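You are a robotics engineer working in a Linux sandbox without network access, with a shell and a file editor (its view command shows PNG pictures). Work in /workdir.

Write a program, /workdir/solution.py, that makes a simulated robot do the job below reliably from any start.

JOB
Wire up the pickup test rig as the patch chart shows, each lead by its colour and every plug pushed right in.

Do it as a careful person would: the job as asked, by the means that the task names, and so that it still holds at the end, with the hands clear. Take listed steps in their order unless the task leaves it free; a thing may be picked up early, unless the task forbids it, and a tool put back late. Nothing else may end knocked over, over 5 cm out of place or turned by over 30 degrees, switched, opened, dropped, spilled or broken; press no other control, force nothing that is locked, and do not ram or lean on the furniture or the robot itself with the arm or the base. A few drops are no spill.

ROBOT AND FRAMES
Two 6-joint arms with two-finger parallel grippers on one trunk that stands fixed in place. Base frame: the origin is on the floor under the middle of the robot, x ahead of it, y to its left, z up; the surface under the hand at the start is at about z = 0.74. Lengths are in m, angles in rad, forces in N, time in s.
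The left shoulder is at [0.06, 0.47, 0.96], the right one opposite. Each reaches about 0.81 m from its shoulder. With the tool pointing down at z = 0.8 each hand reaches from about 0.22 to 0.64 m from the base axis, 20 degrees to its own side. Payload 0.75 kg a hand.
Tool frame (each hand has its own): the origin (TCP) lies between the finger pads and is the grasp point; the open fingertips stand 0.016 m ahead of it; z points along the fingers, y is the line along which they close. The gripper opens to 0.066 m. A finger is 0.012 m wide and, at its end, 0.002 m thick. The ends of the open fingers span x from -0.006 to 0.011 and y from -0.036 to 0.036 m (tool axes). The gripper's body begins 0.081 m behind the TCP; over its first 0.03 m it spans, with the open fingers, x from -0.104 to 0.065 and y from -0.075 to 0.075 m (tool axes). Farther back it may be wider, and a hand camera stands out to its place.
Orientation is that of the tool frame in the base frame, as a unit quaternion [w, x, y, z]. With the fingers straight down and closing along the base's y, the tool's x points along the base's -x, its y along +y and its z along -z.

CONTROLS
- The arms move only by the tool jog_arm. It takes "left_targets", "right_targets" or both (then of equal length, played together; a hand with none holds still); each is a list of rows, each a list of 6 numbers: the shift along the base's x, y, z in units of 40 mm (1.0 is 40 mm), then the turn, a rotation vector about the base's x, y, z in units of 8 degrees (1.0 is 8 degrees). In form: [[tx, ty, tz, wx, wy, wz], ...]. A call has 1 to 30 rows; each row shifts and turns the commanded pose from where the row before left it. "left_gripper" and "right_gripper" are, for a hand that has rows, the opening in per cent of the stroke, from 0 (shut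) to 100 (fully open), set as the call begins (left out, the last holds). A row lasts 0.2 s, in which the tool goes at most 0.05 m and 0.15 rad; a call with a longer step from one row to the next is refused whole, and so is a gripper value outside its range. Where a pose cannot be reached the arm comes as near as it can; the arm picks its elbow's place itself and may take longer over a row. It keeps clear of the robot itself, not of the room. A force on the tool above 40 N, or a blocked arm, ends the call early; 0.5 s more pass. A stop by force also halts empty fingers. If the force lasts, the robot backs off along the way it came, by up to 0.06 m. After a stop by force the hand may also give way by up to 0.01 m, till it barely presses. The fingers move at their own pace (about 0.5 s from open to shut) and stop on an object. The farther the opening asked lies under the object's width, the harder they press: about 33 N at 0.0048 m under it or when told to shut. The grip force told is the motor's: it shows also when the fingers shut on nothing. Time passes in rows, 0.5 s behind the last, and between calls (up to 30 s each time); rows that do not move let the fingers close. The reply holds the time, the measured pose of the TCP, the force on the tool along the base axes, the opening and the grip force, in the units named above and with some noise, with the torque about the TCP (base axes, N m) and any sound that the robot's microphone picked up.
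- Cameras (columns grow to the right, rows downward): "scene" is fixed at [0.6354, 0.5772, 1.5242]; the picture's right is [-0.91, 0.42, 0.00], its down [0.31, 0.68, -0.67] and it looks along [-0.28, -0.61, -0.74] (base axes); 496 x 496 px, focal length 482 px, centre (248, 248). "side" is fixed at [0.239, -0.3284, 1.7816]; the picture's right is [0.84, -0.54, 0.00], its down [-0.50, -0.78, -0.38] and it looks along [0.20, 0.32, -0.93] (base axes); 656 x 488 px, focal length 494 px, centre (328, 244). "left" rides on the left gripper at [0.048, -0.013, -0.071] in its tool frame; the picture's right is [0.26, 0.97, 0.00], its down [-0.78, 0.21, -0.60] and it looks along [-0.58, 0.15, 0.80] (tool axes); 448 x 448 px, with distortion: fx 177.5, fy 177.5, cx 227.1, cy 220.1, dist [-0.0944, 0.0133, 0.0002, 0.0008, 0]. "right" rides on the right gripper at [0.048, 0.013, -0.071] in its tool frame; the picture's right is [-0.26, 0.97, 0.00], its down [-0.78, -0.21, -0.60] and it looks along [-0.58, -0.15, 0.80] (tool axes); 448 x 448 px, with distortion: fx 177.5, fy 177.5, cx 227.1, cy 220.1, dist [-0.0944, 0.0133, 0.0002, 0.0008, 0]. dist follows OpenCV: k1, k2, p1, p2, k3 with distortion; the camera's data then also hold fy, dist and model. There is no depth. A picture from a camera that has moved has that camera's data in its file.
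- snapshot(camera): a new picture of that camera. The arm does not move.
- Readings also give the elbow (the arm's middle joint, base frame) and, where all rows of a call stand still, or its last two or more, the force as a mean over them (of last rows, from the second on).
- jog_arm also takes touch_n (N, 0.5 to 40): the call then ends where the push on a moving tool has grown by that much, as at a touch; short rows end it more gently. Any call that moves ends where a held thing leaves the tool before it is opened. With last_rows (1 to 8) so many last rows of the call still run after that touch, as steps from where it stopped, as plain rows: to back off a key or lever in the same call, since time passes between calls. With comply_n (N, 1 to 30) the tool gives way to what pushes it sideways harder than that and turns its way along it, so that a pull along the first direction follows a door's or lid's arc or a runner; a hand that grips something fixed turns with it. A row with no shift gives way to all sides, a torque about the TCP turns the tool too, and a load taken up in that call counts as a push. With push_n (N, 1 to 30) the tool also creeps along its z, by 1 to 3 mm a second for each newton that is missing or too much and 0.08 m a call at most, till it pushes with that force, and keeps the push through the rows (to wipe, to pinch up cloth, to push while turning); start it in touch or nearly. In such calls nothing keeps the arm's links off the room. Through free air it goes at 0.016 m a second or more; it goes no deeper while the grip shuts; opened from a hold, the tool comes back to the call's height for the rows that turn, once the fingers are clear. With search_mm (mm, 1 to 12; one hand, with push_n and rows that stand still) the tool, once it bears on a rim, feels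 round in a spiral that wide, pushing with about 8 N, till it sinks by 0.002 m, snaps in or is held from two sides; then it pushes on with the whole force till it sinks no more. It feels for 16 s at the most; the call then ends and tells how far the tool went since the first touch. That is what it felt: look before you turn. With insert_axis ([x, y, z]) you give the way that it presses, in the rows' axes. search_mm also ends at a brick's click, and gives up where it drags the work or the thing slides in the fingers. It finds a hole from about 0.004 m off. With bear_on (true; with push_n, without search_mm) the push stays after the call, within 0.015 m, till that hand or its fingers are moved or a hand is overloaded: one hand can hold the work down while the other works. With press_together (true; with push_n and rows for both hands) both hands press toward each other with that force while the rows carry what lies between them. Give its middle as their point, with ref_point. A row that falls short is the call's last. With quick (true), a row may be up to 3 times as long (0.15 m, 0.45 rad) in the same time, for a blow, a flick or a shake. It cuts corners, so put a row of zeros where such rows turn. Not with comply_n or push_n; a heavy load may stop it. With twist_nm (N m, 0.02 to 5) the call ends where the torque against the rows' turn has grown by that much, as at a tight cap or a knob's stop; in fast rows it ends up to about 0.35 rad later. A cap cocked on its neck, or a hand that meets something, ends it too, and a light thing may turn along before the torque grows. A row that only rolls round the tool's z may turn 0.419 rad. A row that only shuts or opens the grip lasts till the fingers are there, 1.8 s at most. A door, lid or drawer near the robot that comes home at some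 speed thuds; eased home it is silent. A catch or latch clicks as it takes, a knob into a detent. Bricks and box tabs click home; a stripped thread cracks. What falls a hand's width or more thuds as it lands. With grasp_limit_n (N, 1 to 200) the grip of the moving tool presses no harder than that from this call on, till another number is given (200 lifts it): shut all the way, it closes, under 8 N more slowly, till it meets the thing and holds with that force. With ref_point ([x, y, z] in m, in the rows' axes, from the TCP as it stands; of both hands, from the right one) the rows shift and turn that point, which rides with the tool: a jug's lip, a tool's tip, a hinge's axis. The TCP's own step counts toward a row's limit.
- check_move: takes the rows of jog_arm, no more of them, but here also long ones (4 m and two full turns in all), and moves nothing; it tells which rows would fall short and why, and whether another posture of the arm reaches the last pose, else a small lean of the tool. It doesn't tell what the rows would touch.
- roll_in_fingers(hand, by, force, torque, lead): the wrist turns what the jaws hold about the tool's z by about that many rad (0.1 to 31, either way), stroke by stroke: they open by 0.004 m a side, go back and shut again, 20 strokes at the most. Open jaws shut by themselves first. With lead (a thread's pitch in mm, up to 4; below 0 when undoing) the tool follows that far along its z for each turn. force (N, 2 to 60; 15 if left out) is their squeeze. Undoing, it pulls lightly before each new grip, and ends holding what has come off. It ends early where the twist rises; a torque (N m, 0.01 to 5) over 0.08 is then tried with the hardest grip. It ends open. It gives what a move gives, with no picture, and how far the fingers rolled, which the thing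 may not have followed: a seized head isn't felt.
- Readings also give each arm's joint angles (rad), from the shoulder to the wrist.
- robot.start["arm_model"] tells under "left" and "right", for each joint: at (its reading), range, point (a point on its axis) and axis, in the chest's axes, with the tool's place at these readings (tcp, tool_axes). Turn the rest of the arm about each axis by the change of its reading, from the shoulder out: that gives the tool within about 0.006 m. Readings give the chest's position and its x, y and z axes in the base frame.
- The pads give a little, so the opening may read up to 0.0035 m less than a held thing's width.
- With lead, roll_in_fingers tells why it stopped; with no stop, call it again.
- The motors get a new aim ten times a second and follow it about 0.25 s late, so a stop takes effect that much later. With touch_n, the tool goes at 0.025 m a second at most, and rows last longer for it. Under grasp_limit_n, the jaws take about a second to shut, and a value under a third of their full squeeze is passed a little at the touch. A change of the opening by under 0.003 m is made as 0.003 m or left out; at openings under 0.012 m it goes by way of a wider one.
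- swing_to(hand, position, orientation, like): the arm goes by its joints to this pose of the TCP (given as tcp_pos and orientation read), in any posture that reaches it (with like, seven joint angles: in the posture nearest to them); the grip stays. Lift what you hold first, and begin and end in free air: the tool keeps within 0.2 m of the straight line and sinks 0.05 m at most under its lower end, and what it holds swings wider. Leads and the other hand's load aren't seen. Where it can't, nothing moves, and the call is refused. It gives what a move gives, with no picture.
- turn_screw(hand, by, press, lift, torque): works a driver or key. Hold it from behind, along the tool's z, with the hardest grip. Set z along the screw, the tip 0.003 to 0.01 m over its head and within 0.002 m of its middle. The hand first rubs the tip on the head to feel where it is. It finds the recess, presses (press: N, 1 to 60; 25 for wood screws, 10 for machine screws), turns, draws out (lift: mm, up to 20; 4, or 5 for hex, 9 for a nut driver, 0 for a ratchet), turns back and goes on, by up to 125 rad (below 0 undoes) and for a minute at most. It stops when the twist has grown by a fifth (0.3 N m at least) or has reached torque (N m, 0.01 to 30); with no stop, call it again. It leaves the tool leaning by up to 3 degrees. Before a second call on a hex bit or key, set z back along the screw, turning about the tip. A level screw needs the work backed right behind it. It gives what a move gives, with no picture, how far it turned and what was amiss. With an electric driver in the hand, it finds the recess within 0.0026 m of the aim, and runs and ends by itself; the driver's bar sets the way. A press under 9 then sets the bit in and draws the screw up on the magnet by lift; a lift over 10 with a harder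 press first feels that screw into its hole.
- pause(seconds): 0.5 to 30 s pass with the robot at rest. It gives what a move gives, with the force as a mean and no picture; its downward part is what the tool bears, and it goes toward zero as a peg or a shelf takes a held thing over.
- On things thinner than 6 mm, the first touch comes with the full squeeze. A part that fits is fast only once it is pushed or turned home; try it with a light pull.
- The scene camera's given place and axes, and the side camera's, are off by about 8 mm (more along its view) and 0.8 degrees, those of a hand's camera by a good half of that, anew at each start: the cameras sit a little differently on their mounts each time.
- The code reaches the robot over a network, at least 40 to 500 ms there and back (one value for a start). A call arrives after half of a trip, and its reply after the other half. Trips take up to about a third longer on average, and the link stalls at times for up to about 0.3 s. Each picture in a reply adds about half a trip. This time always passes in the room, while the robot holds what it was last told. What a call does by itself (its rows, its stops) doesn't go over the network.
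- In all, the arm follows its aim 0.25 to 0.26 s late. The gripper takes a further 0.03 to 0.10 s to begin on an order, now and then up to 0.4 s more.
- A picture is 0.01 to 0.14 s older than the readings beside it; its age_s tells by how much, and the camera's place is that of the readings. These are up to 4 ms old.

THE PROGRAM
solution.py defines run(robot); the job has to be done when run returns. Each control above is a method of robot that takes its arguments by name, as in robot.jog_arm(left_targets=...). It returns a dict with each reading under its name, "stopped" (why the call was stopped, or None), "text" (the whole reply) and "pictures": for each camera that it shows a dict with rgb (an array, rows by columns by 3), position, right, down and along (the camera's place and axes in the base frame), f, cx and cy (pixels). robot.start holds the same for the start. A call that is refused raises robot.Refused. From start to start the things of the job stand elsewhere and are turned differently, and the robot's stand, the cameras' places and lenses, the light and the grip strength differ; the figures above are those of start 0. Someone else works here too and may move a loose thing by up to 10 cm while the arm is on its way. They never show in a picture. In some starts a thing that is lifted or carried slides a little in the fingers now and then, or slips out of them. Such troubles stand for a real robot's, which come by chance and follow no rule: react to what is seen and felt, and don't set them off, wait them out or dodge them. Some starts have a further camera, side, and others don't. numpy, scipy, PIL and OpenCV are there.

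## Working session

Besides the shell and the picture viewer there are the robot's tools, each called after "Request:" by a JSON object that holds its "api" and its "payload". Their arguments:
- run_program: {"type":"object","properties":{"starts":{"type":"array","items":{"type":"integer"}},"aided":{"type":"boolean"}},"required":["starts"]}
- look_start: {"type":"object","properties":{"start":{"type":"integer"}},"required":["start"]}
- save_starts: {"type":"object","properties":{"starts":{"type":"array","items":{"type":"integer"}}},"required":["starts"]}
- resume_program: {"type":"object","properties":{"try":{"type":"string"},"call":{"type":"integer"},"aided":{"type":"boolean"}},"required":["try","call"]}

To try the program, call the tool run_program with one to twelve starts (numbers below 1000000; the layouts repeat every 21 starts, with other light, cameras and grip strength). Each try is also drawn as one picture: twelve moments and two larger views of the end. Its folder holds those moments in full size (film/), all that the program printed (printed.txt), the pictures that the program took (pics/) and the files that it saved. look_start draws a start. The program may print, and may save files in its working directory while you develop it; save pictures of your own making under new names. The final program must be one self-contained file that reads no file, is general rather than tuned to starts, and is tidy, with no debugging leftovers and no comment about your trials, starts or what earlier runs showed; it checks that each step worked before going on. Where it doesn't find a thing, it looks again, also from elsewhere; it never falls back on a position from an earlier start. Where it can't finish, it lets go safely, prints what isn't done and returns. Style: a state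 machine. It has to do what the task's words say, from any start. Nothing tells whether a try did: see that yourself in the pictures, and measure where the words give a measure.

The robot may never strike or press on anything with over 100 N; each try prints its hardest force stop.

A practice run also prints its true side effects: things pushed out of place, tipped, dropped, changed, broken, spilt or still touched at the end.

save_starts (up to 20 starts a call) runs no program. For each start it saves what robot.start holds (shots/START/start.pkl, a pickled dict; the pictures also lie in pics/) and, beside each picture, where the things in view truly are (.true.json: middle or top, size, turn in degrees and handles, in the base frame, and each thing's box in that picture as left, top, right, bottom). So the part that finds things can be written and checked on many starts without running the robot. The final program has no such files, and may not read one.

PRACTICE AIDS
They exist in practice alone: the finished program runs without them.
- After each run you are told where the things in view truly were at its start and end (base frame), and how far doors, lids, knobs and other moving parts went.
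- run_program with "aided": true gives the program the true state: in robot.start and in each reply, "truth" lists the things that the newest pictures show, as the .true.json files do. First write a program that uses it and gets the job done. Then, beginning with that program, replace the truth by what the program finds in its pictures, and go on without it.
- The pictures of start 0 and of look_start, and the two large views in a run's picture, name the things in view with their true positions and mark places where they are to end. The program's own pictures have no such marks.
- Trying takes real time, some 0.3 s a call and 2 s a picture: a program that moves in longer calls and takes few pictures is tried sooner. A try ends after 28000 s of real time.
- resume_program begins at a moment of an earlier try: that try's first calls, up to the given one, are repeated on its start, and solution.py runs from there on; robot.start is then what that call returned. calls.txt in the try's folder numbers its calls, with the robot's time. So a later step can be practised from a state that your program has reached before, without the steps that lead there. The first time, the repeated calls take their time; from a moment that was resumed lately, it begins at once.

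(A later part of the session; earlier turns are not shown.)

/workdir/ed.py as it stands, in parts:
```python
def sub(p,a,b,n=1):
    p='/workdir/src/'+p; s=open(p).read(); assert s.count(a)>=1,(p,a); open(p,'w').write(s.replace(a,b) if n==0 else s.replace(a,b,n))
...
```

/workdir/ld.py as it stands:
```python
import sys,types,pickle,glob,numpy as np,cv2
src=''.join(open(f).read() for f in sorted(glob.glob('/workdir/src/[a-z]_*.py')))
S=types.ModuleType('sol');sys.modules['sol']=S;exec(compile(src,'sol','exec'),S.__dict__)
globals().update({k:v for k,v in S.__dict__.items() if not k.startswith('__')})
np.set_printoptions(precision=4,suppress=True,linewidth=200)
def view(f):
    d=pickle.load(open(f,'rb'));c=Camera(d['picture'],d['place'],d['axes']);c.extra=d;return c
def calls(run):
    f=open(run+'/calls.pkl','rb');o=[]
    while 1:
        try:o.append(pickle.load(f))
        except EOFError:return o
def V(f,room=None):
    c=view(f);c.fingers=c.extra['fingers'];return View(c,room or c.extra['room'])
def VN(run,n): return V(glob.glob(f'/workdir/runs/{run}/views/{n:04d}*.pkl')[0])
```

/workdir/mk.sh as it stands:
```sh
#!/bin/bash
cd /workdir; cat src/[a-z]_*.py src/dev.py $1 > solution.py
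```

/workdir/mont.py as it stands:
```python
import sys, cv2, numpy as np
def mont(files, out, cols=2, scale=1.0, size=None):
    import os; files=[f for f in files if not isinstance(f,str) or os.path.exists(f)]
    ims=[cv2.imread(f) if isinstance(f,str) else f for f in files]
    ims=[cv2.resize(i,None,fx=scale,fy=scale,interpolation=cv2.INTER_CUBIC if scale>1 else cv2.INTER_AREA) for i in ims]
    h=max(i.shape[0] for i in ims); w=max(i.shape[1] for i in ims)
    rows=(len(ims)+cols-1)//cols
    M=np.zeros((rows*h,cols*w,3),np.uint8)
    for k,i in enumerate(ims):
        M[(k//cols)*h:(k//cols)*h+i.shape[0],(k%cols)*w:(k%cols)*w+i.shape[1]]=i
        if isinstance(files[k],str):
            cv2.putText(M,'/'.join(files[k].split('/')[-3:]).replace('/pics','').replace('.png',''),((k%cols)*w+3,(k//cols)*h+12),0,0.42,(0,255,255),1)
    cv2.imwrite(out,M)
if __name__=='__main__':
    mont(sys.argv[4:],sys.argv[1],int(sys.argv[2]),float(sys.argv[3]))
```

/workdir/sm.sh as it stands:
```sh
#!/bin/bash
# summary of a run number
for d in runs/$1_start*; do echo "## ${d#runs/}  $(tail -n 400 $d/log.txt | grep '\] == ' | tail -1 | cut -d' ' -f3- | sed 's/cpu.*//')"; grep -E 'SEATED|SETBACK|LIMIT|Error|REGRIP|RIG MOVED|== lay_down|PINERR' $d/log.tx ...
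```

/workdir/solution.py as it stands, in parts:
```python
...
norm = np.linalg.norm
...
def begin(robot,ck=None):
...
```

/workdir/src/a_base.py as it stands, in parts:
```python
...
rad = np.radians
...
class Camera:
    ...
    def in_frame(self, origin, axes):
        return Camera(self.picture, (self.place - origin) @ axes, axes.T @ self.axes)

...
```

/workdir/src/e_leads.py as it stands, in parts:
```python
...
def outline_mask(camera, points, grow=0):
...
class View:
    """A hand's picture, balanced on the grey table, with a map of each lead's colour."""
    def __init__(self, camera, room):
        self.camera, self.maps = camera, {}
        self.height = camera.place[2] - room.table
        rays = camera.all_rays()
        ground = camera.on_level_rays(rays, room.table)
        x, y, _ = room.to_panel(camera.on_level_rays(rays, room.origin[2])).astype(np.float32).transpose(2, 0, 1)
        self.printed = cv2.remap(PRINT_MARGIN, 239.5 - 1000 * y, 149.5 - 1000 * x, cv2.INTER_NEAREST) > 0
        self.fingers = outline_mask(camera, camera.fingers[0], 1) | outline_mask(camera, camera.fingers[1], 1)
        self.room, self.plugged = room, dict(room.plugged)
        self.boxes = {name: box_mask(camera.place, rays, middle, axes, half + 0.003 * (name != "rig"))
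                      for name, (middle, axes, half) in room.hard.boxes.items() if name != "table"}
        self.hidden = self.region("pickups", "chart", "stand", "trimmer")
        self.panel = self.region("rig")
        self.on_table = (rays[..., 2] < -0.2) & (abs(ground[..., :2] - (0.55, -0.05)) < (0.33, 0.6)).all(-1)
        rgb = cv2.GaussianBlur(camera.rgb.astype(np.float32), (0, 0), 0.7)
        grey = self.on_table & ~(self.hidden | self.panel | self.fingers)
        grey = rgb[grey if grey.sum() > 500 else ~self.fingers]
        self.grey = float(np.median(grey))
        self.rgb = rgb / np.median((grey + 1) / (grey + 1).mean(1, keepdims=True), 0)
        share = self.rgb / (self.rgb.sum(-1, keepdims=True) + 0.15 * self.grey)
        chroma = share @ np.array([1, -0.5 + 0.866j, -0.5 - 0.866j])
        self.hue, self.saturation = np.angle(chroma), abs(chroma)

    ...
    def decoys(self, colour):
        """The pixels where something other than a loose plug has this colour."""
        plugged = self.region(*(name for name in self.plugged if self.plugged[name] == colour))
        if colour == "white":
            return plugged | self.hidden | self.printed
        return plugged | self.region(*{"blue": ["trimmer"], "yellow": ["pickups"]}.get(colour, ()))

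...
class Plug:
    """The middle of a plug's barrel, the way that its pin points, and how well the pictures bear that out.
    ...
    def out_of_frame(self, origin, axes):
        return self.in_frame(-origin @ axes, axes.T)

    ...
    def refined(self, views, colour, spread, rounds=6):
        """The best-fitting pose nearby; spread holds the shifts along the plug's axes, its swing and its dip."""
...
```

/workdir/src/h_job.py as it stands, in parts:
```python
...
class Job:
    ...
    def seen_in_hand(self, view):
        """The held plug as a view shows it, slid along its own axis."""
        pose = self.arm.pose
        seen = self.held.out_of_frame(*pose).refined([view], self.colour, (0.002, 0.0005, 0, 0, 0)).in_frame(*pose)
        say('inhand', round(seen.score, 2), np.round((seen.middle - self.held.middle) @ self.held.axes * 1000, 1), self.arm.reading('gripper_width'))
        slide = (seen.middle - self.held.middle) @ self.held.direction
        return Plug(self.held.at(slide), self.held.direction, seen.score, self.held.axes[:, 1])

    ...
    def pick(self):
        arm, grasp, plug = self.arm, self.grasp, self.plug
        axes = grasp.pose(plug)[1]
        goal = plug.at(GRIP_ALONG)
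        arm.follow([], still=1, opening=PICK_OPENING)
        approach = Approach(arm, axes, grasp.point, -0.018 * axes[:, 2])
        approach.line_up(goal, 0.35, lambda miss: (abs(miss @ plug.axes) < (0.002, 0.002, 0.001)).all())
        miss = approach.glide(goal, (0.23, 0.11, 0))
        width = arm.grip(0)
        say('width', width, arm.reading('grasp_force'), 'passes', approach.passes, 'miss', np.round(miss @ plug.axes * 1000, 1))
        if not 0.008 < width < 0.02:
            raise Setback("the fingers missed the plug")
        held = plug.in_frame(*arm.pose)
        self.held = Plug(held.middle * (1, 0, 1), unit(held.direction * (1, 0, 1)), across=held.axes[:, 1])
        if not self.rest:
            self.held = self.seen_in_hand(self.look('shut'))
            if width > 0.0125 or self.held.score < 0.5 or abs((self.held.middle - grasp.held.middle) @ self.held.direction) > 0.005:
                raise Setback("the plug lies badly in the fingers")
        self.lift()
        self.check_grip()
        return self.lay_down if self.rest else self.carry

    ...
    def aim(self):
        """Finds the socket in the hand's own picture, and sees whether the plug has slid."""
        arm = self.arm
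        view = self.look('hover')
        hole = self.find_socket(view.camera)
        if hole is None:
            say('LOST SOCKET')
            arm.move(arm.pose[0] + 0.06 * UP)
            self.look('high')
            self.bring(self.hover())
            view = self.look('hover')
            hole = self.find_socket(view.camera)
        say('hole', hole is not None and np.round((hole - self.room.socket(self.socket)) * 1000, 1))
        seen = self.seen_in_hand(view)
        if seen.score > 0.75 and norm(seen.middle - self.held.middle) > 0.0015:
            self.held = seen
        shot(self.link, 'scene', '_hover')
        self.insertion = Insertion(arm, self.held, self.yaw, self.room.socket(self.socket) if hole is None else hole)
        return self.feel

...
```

```bash
cd /workdir; python mont.py /tmp/m.png 4 0.6 runs/026_start13/views/0170_white_shut.png runs/026_start13/views/0232_white_shut.png runs/026_start4/views/0206_white_shut.png runs/026_start8/views/0192_white_shut.png; cat > /tmp/t.py <<'EOF'
from ld import *
import re
for f in sorted(glob.glob('runs/026_start*/views/*white_shut*.pkl')):
    c=view(f);c.fingers=c.extra['fingers'];room=c.extra['room'];room.plugged=room.seated
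    n=int(f.split('/')[-1][:4]);log=open(f.split('/views')[0]+'/log.txt').read()
    m=re.search(rf'\[{n}\] held \[ *(\S+) +(\S+) +(\S+) *\] (\S+) (\S+) (.*)',log)
    if not m: continue
    mid=np.array([float(m[i]) for i in (1,2,3)])/1000;a=rad(float(m[4]))
    held=Plug(mid,np.array([np.cos(a),0,np.sin(a)]) if 0 else np.array([np.cos(a)*0+np.sin(a),0,np.cos(a)]),across=np.array([0,1.,0]))
    pose=c.extra['pose'];out=[]
    for mode in (0,1):
        v=View(c,room)
        if mode:
            mask=outline_mask(c,np.vstack(c.fingers),1);d=v.decoys;v.decoys=lambda col:d(col)|mask
        s=held.out_of_frame(*pose).refined([v],'white',(0.002,0.0005,0,0,0)).in_frame(*pose)
        out+=[round(s.score,2),np.round((s.middle-held.middle)@held.axes*1000,1)]
    print(f[9:-15],m[4],m[5],*out)
EOF
python /tmp/t.py
```

```text
start0/views/0130 41.8 0.85 0.84 [ 1.6 -0.8 -0. ] 0.92 [ 0.9 -1.1 -0. ]
start1/views/0154 36.4 0.86 0.83 [ 2. -1. -0.] 0.89 [ 1.1 -1.2 -0. ]
start10/views/0190 41.2 0.87 0.86 [1.1 1.  0. ] 0.77 [ 1.7  0.1 -0. ]
start10/views/0226 42.4 0.41 0.42 [1.5 1.8 0. ] 0.66 [0.  1.6 0. ]
start11/views/0218 41.3 0.81 0.81 [1.4 0.3 0. ] 0.74 [ 1.4 -0.3 -0. ]
start13/views/0170 41.7 0.85 0.85 [1.3 0.4 0. ] 0.82 [2.2 0.3 0. ]
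start13/views/0232 42.3 0.27 0.27 [1.5 1.4 0. ] 0.51 [0.8 1.6 0. ]
start13/views/0246 32.2 0.38 0.39 [2.1 1.6 0. ] 0.65 [1.9 1.6 0. ]
start14/views/0216 41.4 0.87 0.86 [ 1.6 -1.4  0. ] 0.89 [ 0.8 -1.5  0. ]
start14/views/0280 41.8 0.87 0.87 [1.3 0.9 0. ] 0.82 [0.5 0.9 0. ]
start14/views/0311 41.5 0.29 0.3 [ 0.4  1.6 -0. ] 0.6 [-0.7  1.7 -0. ]
start2/views/0123 42.1 0.82 0.81 [0.5 0.5 0. ] 0.73 [ 0.6 -0.3  0. ]
start3/views/0134 42.0 0.8 0.79 [ 2.1 -0.1  0. ] 0.91 [ 1.3 -0.6  0. ]
start3/views/0170 42.0 0.36 0.36 [ 1.1  0.6 -0. ] 0.6 [ 0.5  1.3 -0. ]
start4/views/0171 22.0 0.72 0.73 [ 3.2 -1.2  0. ] 0.79 [ 3.1 -1.3  0. ]
start4/views/0206 42.1 0.21 0.22 [ 3.8  1.5 -0. ] 0.46 [2.9 1.7 0. ]
start4/views/0222 41.5 0.35 0.36 [ 2.9  1.5 -0. ] 0.68 [ 1.7  1.5 -0. ]
start5/views/0238 41.5 0.83 0.82 [ 0.3 -0.4  0. ] 0.87 [ 0.2 -0.4  0. ]
start8/views/0130 41.8 0.86 0.85 [ 0.6  0.8 -0. ] 0.83 [ 1.3  0.4 -0. ]
start8/views/0192 41.9 0.53 0.54 [2.9 0.6 0. ] 0.8 [0.3 0.7 0. ]
start8/views/0208 41.7 0.52 0.53 [3.6 0.4 0. ] 0.65 [2.1 0.5 0. ]
start9/views/0200 42.2 0.85 0.84 [ 1.2 -1.3 -0. ] 0.81 [ 1.6 -1.3 -0. ]
start9/views/0258 37.2 0.81 0.8 [1.6 0.4 0. ] 0.79 [ 1.8 -0.2  0. ]
```

View /tmp/m.png

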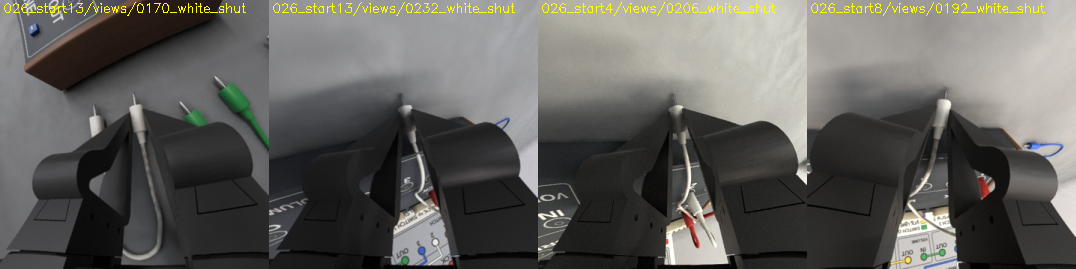

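```bash
cd /workdir; cat > /tmp/e3.py <<'EOF'
from ed import *
sub('e_leads.py','''        self.room, self.plugged = room''','''        shut = norm(camera.fingers[0][0] - camera.fingers[1][0]) < 0.016
        self.shaded = outline_mask(camera, np.vstack(camera.fingers), 1) & shut
        self.room, self.plugged = room''')
sub('e_leads.py','return plugged | self.hidden | self.printed','return plugged | self.hidden | self.printed | self.shaded')
sub('h_job.py','''        slide = (seen.middle - self.held.middle) @ self.held.direction
''','''        slide = (seen.middle - self.held.middle) @ self.held.direction * (seen.score > 0.7)
''')
sub('h_job.py','self.held.score < 0.5 or','self.held.score < 0.4 or')
sub('h_job.py','if seen.score > 0.75 and norm(seen','if norm(seen')
EOF
python /tmp/e3.py; cat > e.py <<'EOF'
LIMIT=1500
def run(robot): begin(robot)
EOF
./mk.sh e.py; python -m pyflakes solution.py 2>&1 | head; python -c "
import ast;ast.parse(open('/workdir/solution.py').read())"; grep -n "self.axes\|self.tip\|self.landing\|seated" src/h_job.py
```

```text
python3.13: No module named pyflakes
398:            landing = self.landing()
441:        self.last_seen[self.colour] = self.landing() + 0.04 * self.room.axes[:, 0]
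515:            print("Not done: no plug is seated in " + ", ".join(missing) + ".")
```

```bash
cd /workdir; sed -i 's/LIMIT=1500/LIMIT=1700/' e.py; ./mk.sh e.py; sed -i 's/SEATED|SETBACK|LIMIT/SEATED|STUCK|LOST|SEEN HOME|SETBACK|LIMIT/; s/s|^\\\\\[/s|STUCK (.*) attempt|stuck:\\\\1#|; s|^\\\\[/' sm.sh; cat sm.sh | tail -1 | cut -c1-600
```

```text
for d in runs/$1_start*; do echo "## ${d#runs/}  $(tail -n 400 $d/log.txt | grep '\] == ' | tail -1 | cut -d' ' -f3- | sed 's/cpu.*//')"; grep -E 'SEATED|STUCK|LOST|SEEN HOME|SETBACK|LIMIT|Error|REGRIP|RIG MOVED|== lay_down|PINERR' $d/log.txt | sed -E 's/PINERR (.)[a-z]* \[ *([-0-9.]+) +([-0-9.]+) .*pecks/pin\1(\2,\3)x/; s/SEATED (.*) attempt/OK:\1#/; s/SETBACK [a-z]+ /!/; s/== lay_down.*/lay/; s/stopped in row.*force on the tool passed.*/FORCE/' | sed -E "s|STUCK (.*) attempt|stuck:\\1#|; s|^\\[([0-9]+)\\] |\\1:|; s|the plug is not where it was|notthere|; s|found no way to take the plug|noway
```

Request:
{"api": "run_program", "payload": {"starts": [0,1,2,4,5,8,11,13]}}

```text
start 0: the program ran to its end; ended at 1073 s after 478 calls; force stops 0; side effects: yellow patch a is still touched; picture: runs/029_start0/film.png
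truly, at the start (base frame, m): red patch lead middle [0.343, 0.244, 0.743]; red plug middle [0.291, 0.176, 0.746], turned 67.0 degrees; red plug middle [0.328, 0.16, 0.746], turned 66.0 degrees; white patch lead middle [0.425, -0.431, 0.743]; white plug middle [0.394, -0.352, 0.746], turned 98.0 degrees; white plug middle [0.433, -0.346, 0.746], turned 98.0 degrees; blue patch lead middle [0.405, 0.277, 0.743]; blue plug middle [0.372, 0.197, 0.746], turned 82.0 degrees; blue plug middle [0.412, 0.191, 0.746], turned 81.0 degrees; green patch lead middle [0.535, -0.442, 0.743]; green plug middle [0.503, -0.363, 0.746], turned 98.0 degrees; green plug middle [0.543, -0.356, 0.746], turned 99.0 degrees; yellow patch lead middle [0.567, 0.285, 0.743]; yellow plug middle [0.56, 0.2, 0.746], turned 99.0 degrees; yellow plug middle [0.6, 0.206, 0.746], turned 98.0 degrees; purple patch lead middle [0.674, -0.419, 0.743]
truly, at the end (base frame, m): red patch lead middle [0.477, 0.06, 0.813]; red plug middle [0.49, 0.08, 0.792], turned 10.0 degrees; red plug middle [0.425, 0.092, 0.792], turned 55.0 degrees; white patch lead middle [0.494, 0.054, 0.845]; white plug middle [0.507, -0.009, 0.792], turned -123.0 degrees; white plug middle [0.432, 0.055, 0.792], turned -88.0 degrees; blue patch lead middle [0.493, -0.027, 0.839]; blue plug middle [0.523, -0.097, 0.792], turned -61.0 degrees; blue plug middle [0.439, 0.017, 0.792], turned 5.0 degrees; green patch lead middle [0.493, -0.052, 0.827]; green plug middle [0.457, -0.077, 0.792], turned -178.0 degrees; green plug middle [0.447, -0.026, 0.792], turned 125.0 degrees; yellow patch lead middle [0.31, 0.014, 0.975]; yellow plug middle [0.296, -0.055, 1.076], turned 8.0 degrees; yellow plug middle [0.348, 0.012, 0.837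], turned -128.0 degrees; purple patch lead middle [0.532, -0.238, 0.823]

start 1: the program ran to its end; ended at 997 s after 486 calls; force stops 0; side effects: purple patch a is still touched; picture: runs/029_start1/film.png
truly, at the start (base frame, m): red patch lead middle [0.421, 0.286, 0.743]; red plug middle [0.423, 0.2, 0.746], turned 106.0 degrees; red plug middle [0.461, 0.211, 0.746], turned 105.0 degrees; white patch lead middle [0.354, -0.271, 0.743]; white plug middle [0.301, -0.205, 0.746], turned 116.0 degrees; white plug middle [0.337, -0.188, 0.746], turned 116.0 degrees; blue patch lead middle [0.515, 0.325, 0.743]; blue plug middle [0.496, 0.241, 0.746], turned 92.0 degrees; blue plug middle [0.536, 0.241, 0.746], turned 91.0 degrees; green patch lead middle [0.482, -0.402, 0.743]; green plug middle [0.489, -0.316, 0.746], turned 72.0 degrees; green plug middle [0.527, -0.329, 0.746], turned 73.0 degrees; yellow patch lead middle [0.643, 0.283, 0.743]; yellow plug middle [0.584, 0.22, 0.746], turned 60.0 degrees; yellow plug middle [0.619, 0.201, 0.746], turned 60.0 degrees; purple patch lead middle [0.664, -0.421, 0.743]
truly, at the end (base frame, m): red patch lead middle [0.55, 0.084, 0.817]; red plug middle [0.56, 0.07, 0.795], turned -5.0 degrees; red plug middle [0.5, 0.099, 0.792], turned 136.0 degrees; white patch lead middle [0.552, 0.041, 0.857]; white plug middle [0.553, -0.019, 0.792], turned -124.0 degrees; white plug middle [0.497, 0.061, 0.792], turned -105.0 degrees; blue patch lead middle [0.455, 0.037, 0.795]; blue plug middle [0.494, 0.023, 0.792], turned 3.0 degrees; blue plug middle [0.362, -0.025, 0.747], turned -157.0 degrees; green patch lead middle [0.482, -0.402, 0.743]; green plug middle [0.489, -0.316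, 0.746], turned 72.0 degrees; yellow patch lead middle [0.643, 0.283, 0.743]; yellow plug middle [0.584, 0.22, 0.746], turned 60.0 degrees; yellow plug middle [0.619, 0.201, 0.746], turned 60.0 degrees; purple patch lead middle [0.492, -0.159, 0.803]; purple plug middle [0.537, -0.208, 0.809], turned -127.0 degrees

start 2: the program ran to its end; ended at 1110 s after 559 calls; force stops 2, the hardest at 40 N; side effects: none; picture: runs/029_start2/film.png
truly, at the start (base frame, m): red patch lead middle [0.452, 0.317, 0.743]; red plug middle [0.445, 0.232, 0.746], turned 100.0 degrees; red plug middle [0.485, 0.238, 0.746], turned 99.0 degrees; white patch lead middle [0.421, -0.42, 0.743]; white plug middle [0.402, -0.337, 0.746], turned 89.0 degrees; white plug middle [0.442, -0.338, 0.746], turned 89.0 degrees; blue patch lead middle [0.541, 0.275, 0.743]; blue plug middle [0.555, 0.19, 0.746], turned 113.0 degrees; blue plug middle [0.592, 0.206, 0.746], turned 113.0 degrees; green patch lead middle [0.577, -0.419, 0.744]; green plug middle [0.544, -0.344, 0.746], turned -169.0 degrees; green plug middle [0.561, -0.336, 0.746], turned -159.0 degrees; yellow patch lead middle [0.681, 0.306, 0.743]; yellow plug middle [0.65, 0.226, 0.746], turned 82.0 degrees; yellow plug middle [0.689, 0.22, 0.746], turned 81.0 degrees; purple patch lead middle [0.621, -0.435, 0.743]
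truly, at the end (base frame, m): red patch lead middle [0.512, 0.078, 0.814]; red plug middle [0.531, 0.078, 0.792], turned 10.0 degrees; red plug middle [0.465, 0.088, 0.792], turned 146.0 degrees; white patch lead middle [0.535, 0.049, 0.853]; white plug middle [0.551, -0.01, 0.792], turned -121.0 degrees; white plug middle [0.474, 0.051, 0.792], turned -94.0 degrees; blue patch lead middle [0.539, -0.025, 0.843]; blue plug middle [0.571, -0.098, 0.793], turned 7.0 degrees; blue plug middle [0.482, 0.013, 0.792], turned 2.0 degrees; green patch lead middle [0.517, -0.023, 0.833]; green plug middle [0.492, -0.03, 0.792], turned -114.0 degrees; green plug middle [0.503, -0.08, 0.792], turned -146.0 degrees; yellow patch lead middle [0.324, -0.041, 0.746]; yellow plug middle [0.334, 0.043, 0.758], turned -115.0 degrees; yellow plug middle [0.331, 0.035, 0.746], turned 175.0 degrees; purple patch lead middle [0.573, -0.226, 0.862]

start 4: the program ran to its end; ended at 1046 s after 506 calls; force stops 0; side effects: none; picture: runs/029_start4/film.png
truly, at the start (base frame, m): red patch lead middle [0.3, 0.239, 0.743]; red plug middle [0.3, 0.153, 0.746], turned 104.0 degrees; red plug middle [0.339, 0.163, 0.746], turned 104.0 degrees; white patch lead middle [0.367, -0.307, 0.743]; white plug middle [0.299, -0.254, 0.746], turned 129.0 degrees; white plug middle [0.33, -0.229, 0.746], turned 129.0 degrees; blue patch lead middle [0.505, 0.273, 0.743]; blue plug middle [0.508, 0.187, 0.746], turned 105.0 degrees; blue plug middle [0.546, 0.198, 0.746], turned 105.0 degrees; green plug middle [0.506, -0.335, 0.746], turned 85.0 degrees; green plug middle [0.546, -0.338, 0.746], turned 86.0 degrees; yellow patch lead middle [0.701, 0.264, 0.743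]; yellow plug middle [0.666, 0.186, 0.746], turned 79.0 degrees; yellow plug middle [0.705, 0.178, 0.746], turned 79.0 degrees; purple patch lead middle [0.603, -0.403, 0.743]; purple plug middle [0.583, -0.32, 0.746], turned 90.0 degrees
truly, at the end (base frame, m): red patch lead middle [0.533, 0.113, 0.842]; red plug middle [0.543, 0.068, 0.792], turned -9.0 degrees; red plug middle [0.484, 0.099, 0.792], turned -149.0 degrees; white patch lead middle [0.543, 0.038, 0.832]; white plug middle [0.533, -0.021, 0.792], turned -170.0 degrees; white plug middle [0.48, 0.061, 0.792], turned 160.0 degrees; blue patch lead middle [0.513, -0.037, 0.847]; blue plug middle [0.524, -0.11, 0.792], turned -49.0 degrees; blue plug middle [0.476, 0.023, 0.792], turned 5.0 degrees; green patch lead middle [0.505, -0.042, 0.841]; green plug middle [0.471, -0.021, 0.792], turned -171.0 degrees; green plug middle [0.465, -0.072, 0.792], turned 146.0 degrees; yellow patch lead middle [0.701, 0.264, 0.743]; yellow plug middle [0.666, 0.186, 0.746], turned 79.0 degrees; yellow plug middle [0.705, 0.178, 0.746], turned 79.0 degrees; purple patch lead middle [0.497, -0.198, 0.813]

start 5: the program ran to its end; ended at 1034 s after 452 calls; force stops 0; side effects: purple patch a is still touched; picture: runs/029_start5/film.png
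truly, at the start (base frame, m): red patch lead middle [0.319, 0.24, 0.743]; red plug middle [0.34, 0.156, 0.746], turned 118.0 degrees; red plug middle [0.375, 0.175, 0.746], turned 117.0 degrees; white patch lead middle [0.335, -0.333, 0.743]; white plug middle [0.309, -0.252, 0.746], turned 94.0 degrees; white plug middle [0.349, -0.249, 0.746], turned 95.0 degrees; blue patch lead middle [0.509, 0.272, 0.743]; blue plug middle [0.491, 0.188, 0.746], turned 92.0 degrees; blue plug middle [0.531, 0.189, 0.746], turned 92.0 degrees; green patch lead middle [0.493, -0.447, 0.743]; green plug middle [0.508, -0.363, 0.746], turned 67.0 degrees; green plug middle [0.545, -0.379, 0.746], turned 67.0 degrees; yellow patch lead middle [0.622, 0.244, 0.743]; yellow plug middle [0.589, 0.165, 0.746], turned 80.0 degrees; yellow plug middle [0.628, 0.158, 0.746], turned 80.0 degrees; purple patch lead middle [0.584, -0.432, 0.743]
truly, at the end (base frame, m): red patch lead middle [0.516, 0.052, 0.816]; red plug middle [0.529, 0.035, 0.792], turned -10.0 degrees; red plug middle [0.468, 0.062, 0.792], turned 133.0 degrees; white patch lead middle [0.518, -0.002, 0.812]; white plug middle [0.524, -0.055, 0.792], turned 178.0 degrees; white plug middle [0.466, 0.024, 0.792], turned -161.0 degrees; blue patch lead middle [0.521, -0.069, 0.85]; blue plug middle [0.464, -0.014, 0.792], turned -12.0 degrees; blue plug middle [0.519, -0.145, 0.792], turned 2.0 degrees; green patch lead middle [0.493, -0.447, 0.743]; green plug middle [0.545, -0.379, 0.746], turned 67.0 degrees; yellow patch lead middle [0.622, 0.244, 0.743]; yellow plug middle [0.589, 0.165, 0.746], turned 80.0 degrees; yellow plug middle [0.628, 0.158, 0.746], turned 80.0 degrees; purple patch lead middle [0.454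, -0.252, 0.798]; purple plug middle [0.513, -0.245, 0.792], turned 169.0 degrees

start 8: the program ran to its end; ended at 962 s after 471 calls; force stops 0; side effects: none; picture: runs/029_start8/film.png
truly, at the start (base frame, m): red patch lead middle [0.423, 0.331, 0.743]; red plug middle [0.405, 0.247, 0.746], turned 92.0 degrees; red plug middle [0.445, 0.248, 0.746], turned 92.0 degrees; white patch lead middle [0.348, -0.408, 0.743]; white plug middle [0.353, -0.323, 0.746], turned 74.0 degrees; white plug middle [0.391, -0.334, 0.746], turned 74.0 degrees; blue patch lead middle [0.534, 0.315, 0.743]; blue plug middle [0.49, 0.241, 0.746], turned 73.0 degrees; blue plug middle [0.528, 0.229, 0.746], turned 72.0 degrees; green patch lead middle [0.51, -0.434, 0.743]; green plug middle [0.494, -0.35, 0.746], turned 87.0 degrees; green plug middle [0.534, -0.352, 0.746], turned 87.0 degrees; yellow patch lead middle [0.634, 0.303, 0.743]; yellow plug middle [0.589, 0.23, 0.746], turned 71.0 degrees; yellow plug middle [0.627, 0.217, 0.746], turned 71.0 degrees; purple patch lead middle [0.642, -0.38, 0.743]
truly, at the end (base frame, m): red patch lead middle [0.538, 0.12, 0.822]; red plug middle [0.54, 0.078, 0.793], turned -16.0 degrees; red plug middle [0.484, 0.114, 0.792], turned -177.0 degrees; white patch lead middle [0.523, 0.041, 0.864]; white plug middle [0.521, -0.01, 0.792], turned -165.0 degrees; white plug middle [0.476, 0.077, 0.792], turned -149.0 degrees; blue patch lead middle [0.476, -0.014, 0.811]; blue plug middle [0.468, 0.04, 0.792], turned 13.0 degrees; blue plug middle [0.502, -0.098, 0.792], turned 127.0 degrees; green patch lead middle [0.456, -0.015, 0.805]; green plug middle [0.351, 0.002, 0.755], turned -120.0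 degrees; green plug middle [0.459, -0.003, 0.795], turned -172.0 degrees; yellow patch lead middle [0.634, 0.303, 0.743]; yellow plug middle [0.589, 0.23, 0.746], turned 71.0 degrees; yellow plug middle [0.627, 0.217, 0.746], turned 71.0 degrees; purple patch lead middle [0.459, -0.223, 0.812]

start 11: the program ran to its end; ended at 990 s after 435 calls; force stops 0; side effects: none; picture: runs/029_start11/film.png
truly, at the start (base frame, m): red patch lead middle [0.364, 0.297, 0.743]; red plug middle [0.337, 0.215, 0.746], turned 86.0 degrees; red plug middle [0.377, 0.212, 0.746], turned 85.0 degrees; white patch lead middle [0.369, -0.388, 0.743]; white plug middle [0.379, -0.303, 0.746], turned 70.0 degrees; white plug middle [0.416, -0.317, 0.746], turned 71.0 degrees; blue patch lead middle [0.53, 0.321, 0.743]; blue plug middle [0.485, 0.248, 0.746], turned 72.0 degrees; blue plug middle [0.522, 0.235, 0.746], turned 72.0 degrees; green patch lead middle [0.495, -0.45, 0.743]; green plug middle [0.486, -0.365, 0.746], turned 83.0 degrees; green plug middle [0.525, -0.37, 0.746], turned 83.0 degrees; yellow patch lead middle [0.673, 0.256, 0.743]; yellow plug middle [0.685, 0.171, 0.746], turned 111.0 degrees; yellow plug middle [0.722, 0.185, 0.746], turned 111.0 degrees; purple patch lead middle [0.595, -0.418, 0.743]
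truly, at the end (base frame, m): red patch lead middle [0.556, 0.105, 0.816]; red plug middle [0.569, 0.092, 0.792], turned -8.0 degrees; red plug middle [0.508, 0.119, 0.792], turned 131.0 degrees; white patch lead middle [0.542, 0.033, 0.813]; white plug middle [0.564, 0.002, 0.792], turned -162.0 degrees; white plug middle [0.506, 0.082, 0.792], turned 64.0 degrees; blue patch lead middle [0.561, -0.01, 0.85]; blue plug middle [0.504, 0.043, 0.792], turned 7.0 degrees; blue plug middle [0.559, -0.088, 0.792], turned 3.0 degrees; green patch lead middle [0.502, -0.012, 0.801]; green plug middle [0.399, 0.0, 0.756], turned -126.0 degrees; green plug middle [0.501, 0.0, 0.792], turned -166.0 degrees; yellow patch lead middle [0.673, 0.256, 0.743]; yellow plug middle [0.685, 0.171, 0.746], turned 111.0 degrees; yellow plug middle [0.722, 0.185, 0.746], turned 111.0 degrees; purple patch lead middle [0.53, -0.192, 0.813]

start 13: the program ran to its end; ended at 1075 s after 445 calls; force stops 0; side effects: green patch b is still touched; picture: runs/029_start13/film.png
truly, at the start (base frame, m): red patch lead middle [0.298, 0.243, 0.743]; red plug middle [0.296, 0.157, 0.746], turned 103.0 degrees; red plug middle [0.335, 0.166, 0.746], turned 102.0 degrees; white patch lead middle [0.42, -0.395, 0.743]; white plug middle [0.426, -0.309, 0.746], turned 73.0 degrees; white plug middle [0.464, -0.321, 0.746], turned 73.0 degrees; blue patch lead middle [0.522, 0.296, 0.743]; blue plug middle [0.511, 0.211, 0.746], turned 97.0 degrees; blue plug middle [0.551, 0.215, 0.746], turned 97.0 degrees; green patch lead middle [0.538, -0.431, 0.743]; green plug middle [0.508, -0.351, 0.746], turned 97.0 degrees; green plug middle [0.548, -0.346, 0.746],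 turned 98.0 degrees; yellow patch lead middle [0.631, 0.298, 0.743]; yellow plug middle [0.603, 0.217, 0.746], turned 84.0 degrees; yellow plug middle [0.642, 0.213, 0.746], turned 84.0 degrees; purple patch lead middle [0.664, -0.407, 0.743]
truly, at the end (base frame, m): red patch lead middle [0.548, 0.124, 0.843]; red plug middle [0.557, 0.078, 0.792], turned 1.0 degrees; red plug middle [0.498, 0.108, 0.792], turned -175.0 degrees; white patch lead middle [0.548, 0.049, 0.857]; white plug middle [0.548, -0.012, 0.792], turned -126.0 degrees; white plug middle [0.494, 0.07, 0.792], turned -105.0 degrees; blue patch lead middle [0.507, -0.019, 0.815]; blue plug middle [0.538, -0.101, 0.792], turned -4.0 degrees; blue plug middle [0.49, 0.032, 0.792], turned 10.0 degrees; green patch lead middle [0.516, -0.034, 0.846]; green plug middle [0.485, -0.011, 0.792], turned -170.0 degrees; green plug middle [0.479, -0.064, 0.799], turned 88.0 degrees; yellow patch lead middle [0.632, 0.298, 0.743]; yellow plug middle [0.603, 0.217, 0.746], turned 63.0 degrees; yellow plug middle [0.642, 0.213, 0.746], turned 99.0 degrees; purple patch lead middle [0.509, -0.236, 0.822]
```

```bash
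cd /workdir; ./sm.sh 029
```

```text
## 029_start0  lay_down yellow TONE IN left t 1065.1 real 1691 
71:pinl(-0.3,0.4)x1 75:OK:NECK#1 104:pinl(0.5,0.5)x1 108:OK:S1#1 139:pinr(0.6,0.)x1 143:OK:S2#1 170:pinr(-2.1,1.)x1 177:stuck:MIDDLE#1 188:REGRIP right 0 0.0102 192:OK:MIDDLE#1 223:pinl(-0.8,0.4)x1 230:OK:S3#1 249:!found no way into the socket 250:lay 279:pinr(-0.9,-0.3)x1 286:stuck:BRIDGE#2 295:REGRIP right -7 0.0111 299:OK:BRIDGE#1 314:lay 350:pinr(1.2,0.8)x2 353:OK:METER#2 378:pinr(0.1,0.1)x1 381:OK:TOUT#1 408:pinr(0.7,0.5)x1 411:OK:VIN#1 438:pinr(-0.,-0.1)x1 445:stuck:SOUT#1 454:REGRIP right 0 0.0111 459:OK:SOUT#1 476:lay 478:REAL TIME LIMIT 
## 029_start1  feel purple METER right t 986.2 real 1681 
75:pinl(0.5,0.2)x1 82:stuck:NECK#1 91:REGRIP left 0 0.011 98:OK:NECK#1 143:pinl(-2.8,-0.1)x5 150:stuck:S1#1 161:REGRIP left 7 0.0106 166:OK:S1#1 197:pinr(-1.2,-0.8)x1 204:stuck:S2#1 214:REGRIP right 82 0.0106 220:OK:S2#1 249:pinr(-0.4,-0.9)x1 256:stuck:MIDDLE#1 266:REGRIP right 15 0.0103 268:OK:MIDDLE#1 300:pinl(-0.4,-0.)x1 304:OK:S3#1 385:!nohole 386:lay 405:lay 424:lay 442:lay 458:lay 486:REAL TIME LIMIT 
## 029_start11  find green SWITCH OUT right t 980.6 real 1694 
76:pinl(-0.8,-0.3)x3 80:OK:NECK#1 113:pinl(1.2,-0.4)x2 118:OK:S1#1 148:pinr(-2.,-0.4)x1 155:stuck:MIDDLE#1 164:REGRIP right 22 0.0106 169:OK:MIDDLE#1 195:pinr(-0.3,1.1)x1 202:stuck:S2#1 212:REGRIP left 22 0.0101 216:OK:S2#1 242:pinl(-0.1,0.5)x1 249:OK:S3#1 277:pinr(-1.,0.2)x1 284:OK:BRIDGE#1 311:pinr(-1.7,-0.8)x1 318:stuck:METER#1 327:REGRIP right 0 0.0106 330:OK:METER#1 359:pinr(0.8,-0.4)x1 365:OK:TOUT#1 394:pinr(-1.6,0.2)x1 401:stuck:SOUT#1 410:REGRIP right 15 0.0109 417:stuck:SOUT#1 426:REGRIP right 15 0.0109 428:OK:SOUT#2 435:REAL TIME LIMIT 
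## 029_start13  push green VOLUME IN right t 1075.1 real 1706 
84:pinl(-0.5,0.1)x1 88:OK:NECK#1 114:pinl(-0.8,0.1)x1 119:OK:S1#1 147:pinr(0.1,0.7)x1 151:OK:S2#1 177:pinr(-0.7,0.4)x1 181:OK:MIDDLE#1 210:pinl(-1.1,0.4)x1 217:OK:S3#1 235:lay 262:pinr(-0.4,-0.4)x1 266:OK:BRIDGE#2 281:lay 311:pinr(-0.5,-1.3)x1 318:stuck:METER#2 328:REGRIP right 0 0.0108 332:OK:METER#1 359:pinr(0.3,-0.4)x1 363:OK:TOUT#1 397:pinr(-2.,0.2)x3 404:stuck:SOUT#1 413:REGRIP right 15 0.0108 417:OK:SOUT#1 445:pinr(-0.8,-0.3)x1 445:REAL TIME LIMIT 
## 029_start2  find yellow TONE IN right t 1061.2 real 1646 
68:pinl(-1.,-0.2)x1 72:OK:NECK#1 99:pinl(-0.3,-0.1)x1 103:OK:S1#1 131:pinr(-1.3,1.1)x1 138:stuck:S2#1 147:REGRIP right 75 0.0108 151:OK:S2#1 174:pinr(-0.9,0.1)x1 178:OK:MIDDLE#1 206:pinl(-0.1,0.8)x1 212:OK:S3#1 239:pinr(-0.4,-0.5)x1 246:stuck:BRIDGE#1 255:REGRIP right -7 0.0108 257:OK:BRIDGE#1 284:pinr(-0.5,-0.8)x1 289:OK:METER#1 317:pinr(0.2,-0.3)x1 321:OK:TOUT#1 350:pinr(-0.8,0.3)x1 355:!LEFT 355:OK:SOUT#1 382:pinr(-0.9,-0.1)x1 388:!FORCE 388:stuck:VIN#1 399:REGRIP right 68 0.0101 403:OK:VIN#1 410:!noway 425:lay 443:!notthere 467:!noway 510:!FORCE 528:!notthere 559:REAL TIME LIMIT 
## 029_start4  recover yellow VOLUME IN left t 1046.2 real 1701 
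85:pinl(-0.2,0.4)x1 92:stuck:NECK#1 101:REGRIP left 0 0.0108 104:OK:NECK#1 137:pinl(0.5,-0.4)x2 141:OK:S1#1 180:pinr(-1.9,-0.2)x3 184:OK:MIDDLE#1 219:pinr(-1.2,-0.2)x3 223:OK:S2#1 252:pinl(-0.9,0.4)x1 257:OK:S3#1 303:pinr(1.2,0.2)x4 308:OK:BRIDGE#1 336:pinr(-1.3,-0.)x1 340:OK:METER#1 373:pinr(-0.5,-0.5)x2 380:OK:TOUT#1 415:pinr(-2.3,-0.2)x3 420:OK:SOUT#1 446:pinr(-2.2,-0.3)x1 453:stuck:VIN#1 465:REGRIP right 15 0.0101 469:OK:VIN#1 476:!noway 482:!noway 488:!noway 494:!noway 500:!noway 506:!noway 506:REAL TIME LIMIT 
## 029_start5  push purple METER right t 1028.4 real 1691 
72:pinl(-0.4,0.)x1 78:OK:NECK#1 110:pinl(-1.6,0.3)x3 115:OK:S1#1 166:pinr(-3.5,0.1)x7 170:OK:MIDDLE#1 235:pinr(-5.5,0.1)x13 238:stuck:S2#1 247:REGRIP right 22 0.0 247:!the plug is not in its socket 262:!badgrip 263:lay 288:pinr(-0.7,-0.5)x1 294:stuck:S2#3 303:REGRIP right 22 0.0106 310:OK:S2#2 341:pinl(-0.1,0.1)x1 347:!LEFT 347:stuck:S3#1 357:REGRIP right 82 0.0109 361:OK:S3#1 385:pinr(-0.1,0.2)x1 392:stuck:BRIDGE#1 401:REGRIP right 0 0.0109 404:OK:BRIDGE#1 434:pinr(-0.6,-0.2)x1 441:stuck:METER#1 450:REGRIP right -7 0.0109 452:REAL TIME LIMIT 
## 029_start8  regrip green SWITCH OUT right t 956.5 real 1693 
73:pinl(-0.2,0.6)x1 78:OK:NECK#1 109:pinl(-1.,-0.)x3 113:OK:S1#1 147:pinr(-0.7,0.2)x1 153:OK:S2#1 179:pinr(-0.6,-0.1)x1 183:OK:MIDDLE#1 211:pinl(-1.8,0.3)x1 215:OK:S3#1 255:pinr(-1.1,0.3)x4 262:stuck:BRIDGE#1 274:REGRIP right 0 0.0101 278:OK:BRIDGE#1 314:pinr(-1.,0.2)x1 317:OK:METER#1 355:pinr(-0.8,0.2)x3 359:OK:TOUT#1 404:pinr(-1.9,-0.4)x5 411:stuck:SOUT#1 421:REGRIP right 22 0.0107 428:stuck:SOUT#1 439:REGRIP right 22 0.011 446:stuck:SOUT#2 456:REGRIP right 22 0.0107 463:stuck:SOUT#3 471:REAL TIME LIMIT 
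```

```bash
cd /workdir; for d in runs/029_*; do echo "## $d"; grep -E 'SEATED|STUCK|standing [0-9]' $d/log.txt | sed -E 's/^\[[0-9]+\] //; s/SEATED (.*) attempt.*/\1/; s/STUCK (.*) attempt.*/!\1/; s/standing (\S+) depth (\S+) .*/(\1 \2)/; s/SWITCH /S/' | tr '\n' ' '; echo; done
```

```text
## runs/029_start0
NECK (0.95 14.6) S1 (0.95 13.9) S2 (0.16 4.6) !MIDDLE (0.03 8.9) (0.0 10.6) MIDDLE (0.06 6.4) S3 (0.95 14.3) !BRIDGE (0.94 10.9) (0.95 10.7) BRIDGE (0.93 14.8) METER (0.92 15.3) TONE OUT (0.95 13.4) VOLUME IN (0.76 13.9) !SOUT (0.96 10.2) (0.96 10.0) SOUT (0.96 14.0) 
## runs/029_start1
!NECK (0.86 12.4) (0.86 12.3) NECK (0.86 12.8) !S1 (0.92 9.2) (0.94 9.1) S1 (0.94 13.7) !S2 (0.19 13.2) (0.25 0.1) S2 (0.19 13.6) !MIDDLE (0.04 4.6) (0.06 6.8) MIDDLE (0.14 3.9) S3 (0.95 13.9) 
## runs/029_start11
NECK (0.78 14.4) S1 (0.89 13.3) !MIDDLE (0.0 10.6) (0.02 6.3) MIDDLE (0.03 8.5) !S2 (0.34 10.1) (0.24 7.3) S2 (0.44 -1.9) S3 (0.85 13.2) BRIDGE (0.94 14.5) !METER (0.82 11.3) (0.84 11.7) METER (0.91 14.8) TONE OUT (0.84 13.8) !SOUT (0.95 8.4) (0.95 8.6) !SOUT (0.95 12.5) (0.95 12.4) SOUT (0.96 14.0) 
## runs/029_start13
NECK (0.95 14.2) S1 (0.96 13.5) S2 (0.19 14.0) MIDDLE (0.08 6.9) S3 (0.96 13.9) BRIDGE (0.95 14.7) !METER (0.92 11.0) (0.92 10.8) METER (0.92 15.0) TONE OUT (0.95 14.2) !SOUT (0.88 9.7) (0.89 9.7) SOUT (0.9 14.0) 
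## runs/029_start2
NECK (0.95 14.6) S1 (0.95 14.3) !S2 (0.09 10.0) (0.14 9.7) S2 (0.13 13.4) MIDDLE (0.08 8.2) S3 (0.96 14.0) !BRIDGE (0.96 12.3) (0.96 12.8) BRIDGE (0.95 14.3) METER (0.95 14.4) TONE OUT (0.94 14.4) SOUT (0.91 13.8) !VOLUME IN (0.95 8.1) (0.95 8.0) VOLUME IN (0.96 14.0) 
## runs/029_start4
!NECK (0.95 10.5) (0.96 10.5) NECK (0.95 14.5) S1 (0.96 13.8) MIDDLE (0.12 3.1) S2 (0.55 -4.0) S3 (0.96 14.1) BRIDGE (0.93 14.6) METER (0.93 14.7) TONE OUT (0.95 14.3) SOUT (0.96 14.3) !VOLUME IN (0.95 8.3) (0.96 8.3) VOLUME IN (0.96 13.8) 
## runs/029_start5
NECK (0.88 13.8) S1 (0.91 14.0) MIDDLE (0.0 10.9) !S2 (0.1 6.7) (0.05 4.6) !S2 (0.27 16.0) (0.12 -5.3) S2 (0.31 12.5) !S3 (0.79 9.0) (0.87 9.0) S3 (0.87 13.6) !BRIDGE (0.96 10.6) (0.96 10.7) BRIDGE (0.95 14.6) !METER (0.93 9.9) (0.93 9.7) 
## runs/029_start8
NECK (0.95 13.8) S1 (0.96 13.8) S2 (0.55 4.1) MIDDLE (0.13 4.7) S3 (0.9 13.7) !BRIDGE (0.96 9.2) (0.95 9.4) BRIDGE (0.94 14.6) METER (0.87 14.5) TONE OUT (0.96 13.8) !SOUT (0.94 9.3) (0.94 9.7) !SOUT (0.93 9.9) (0.93 9.6) !SOUT (0.94 9.4) (0.94 9.7) !SOUT (0.93 9.4) (0.94 9.8) 
```

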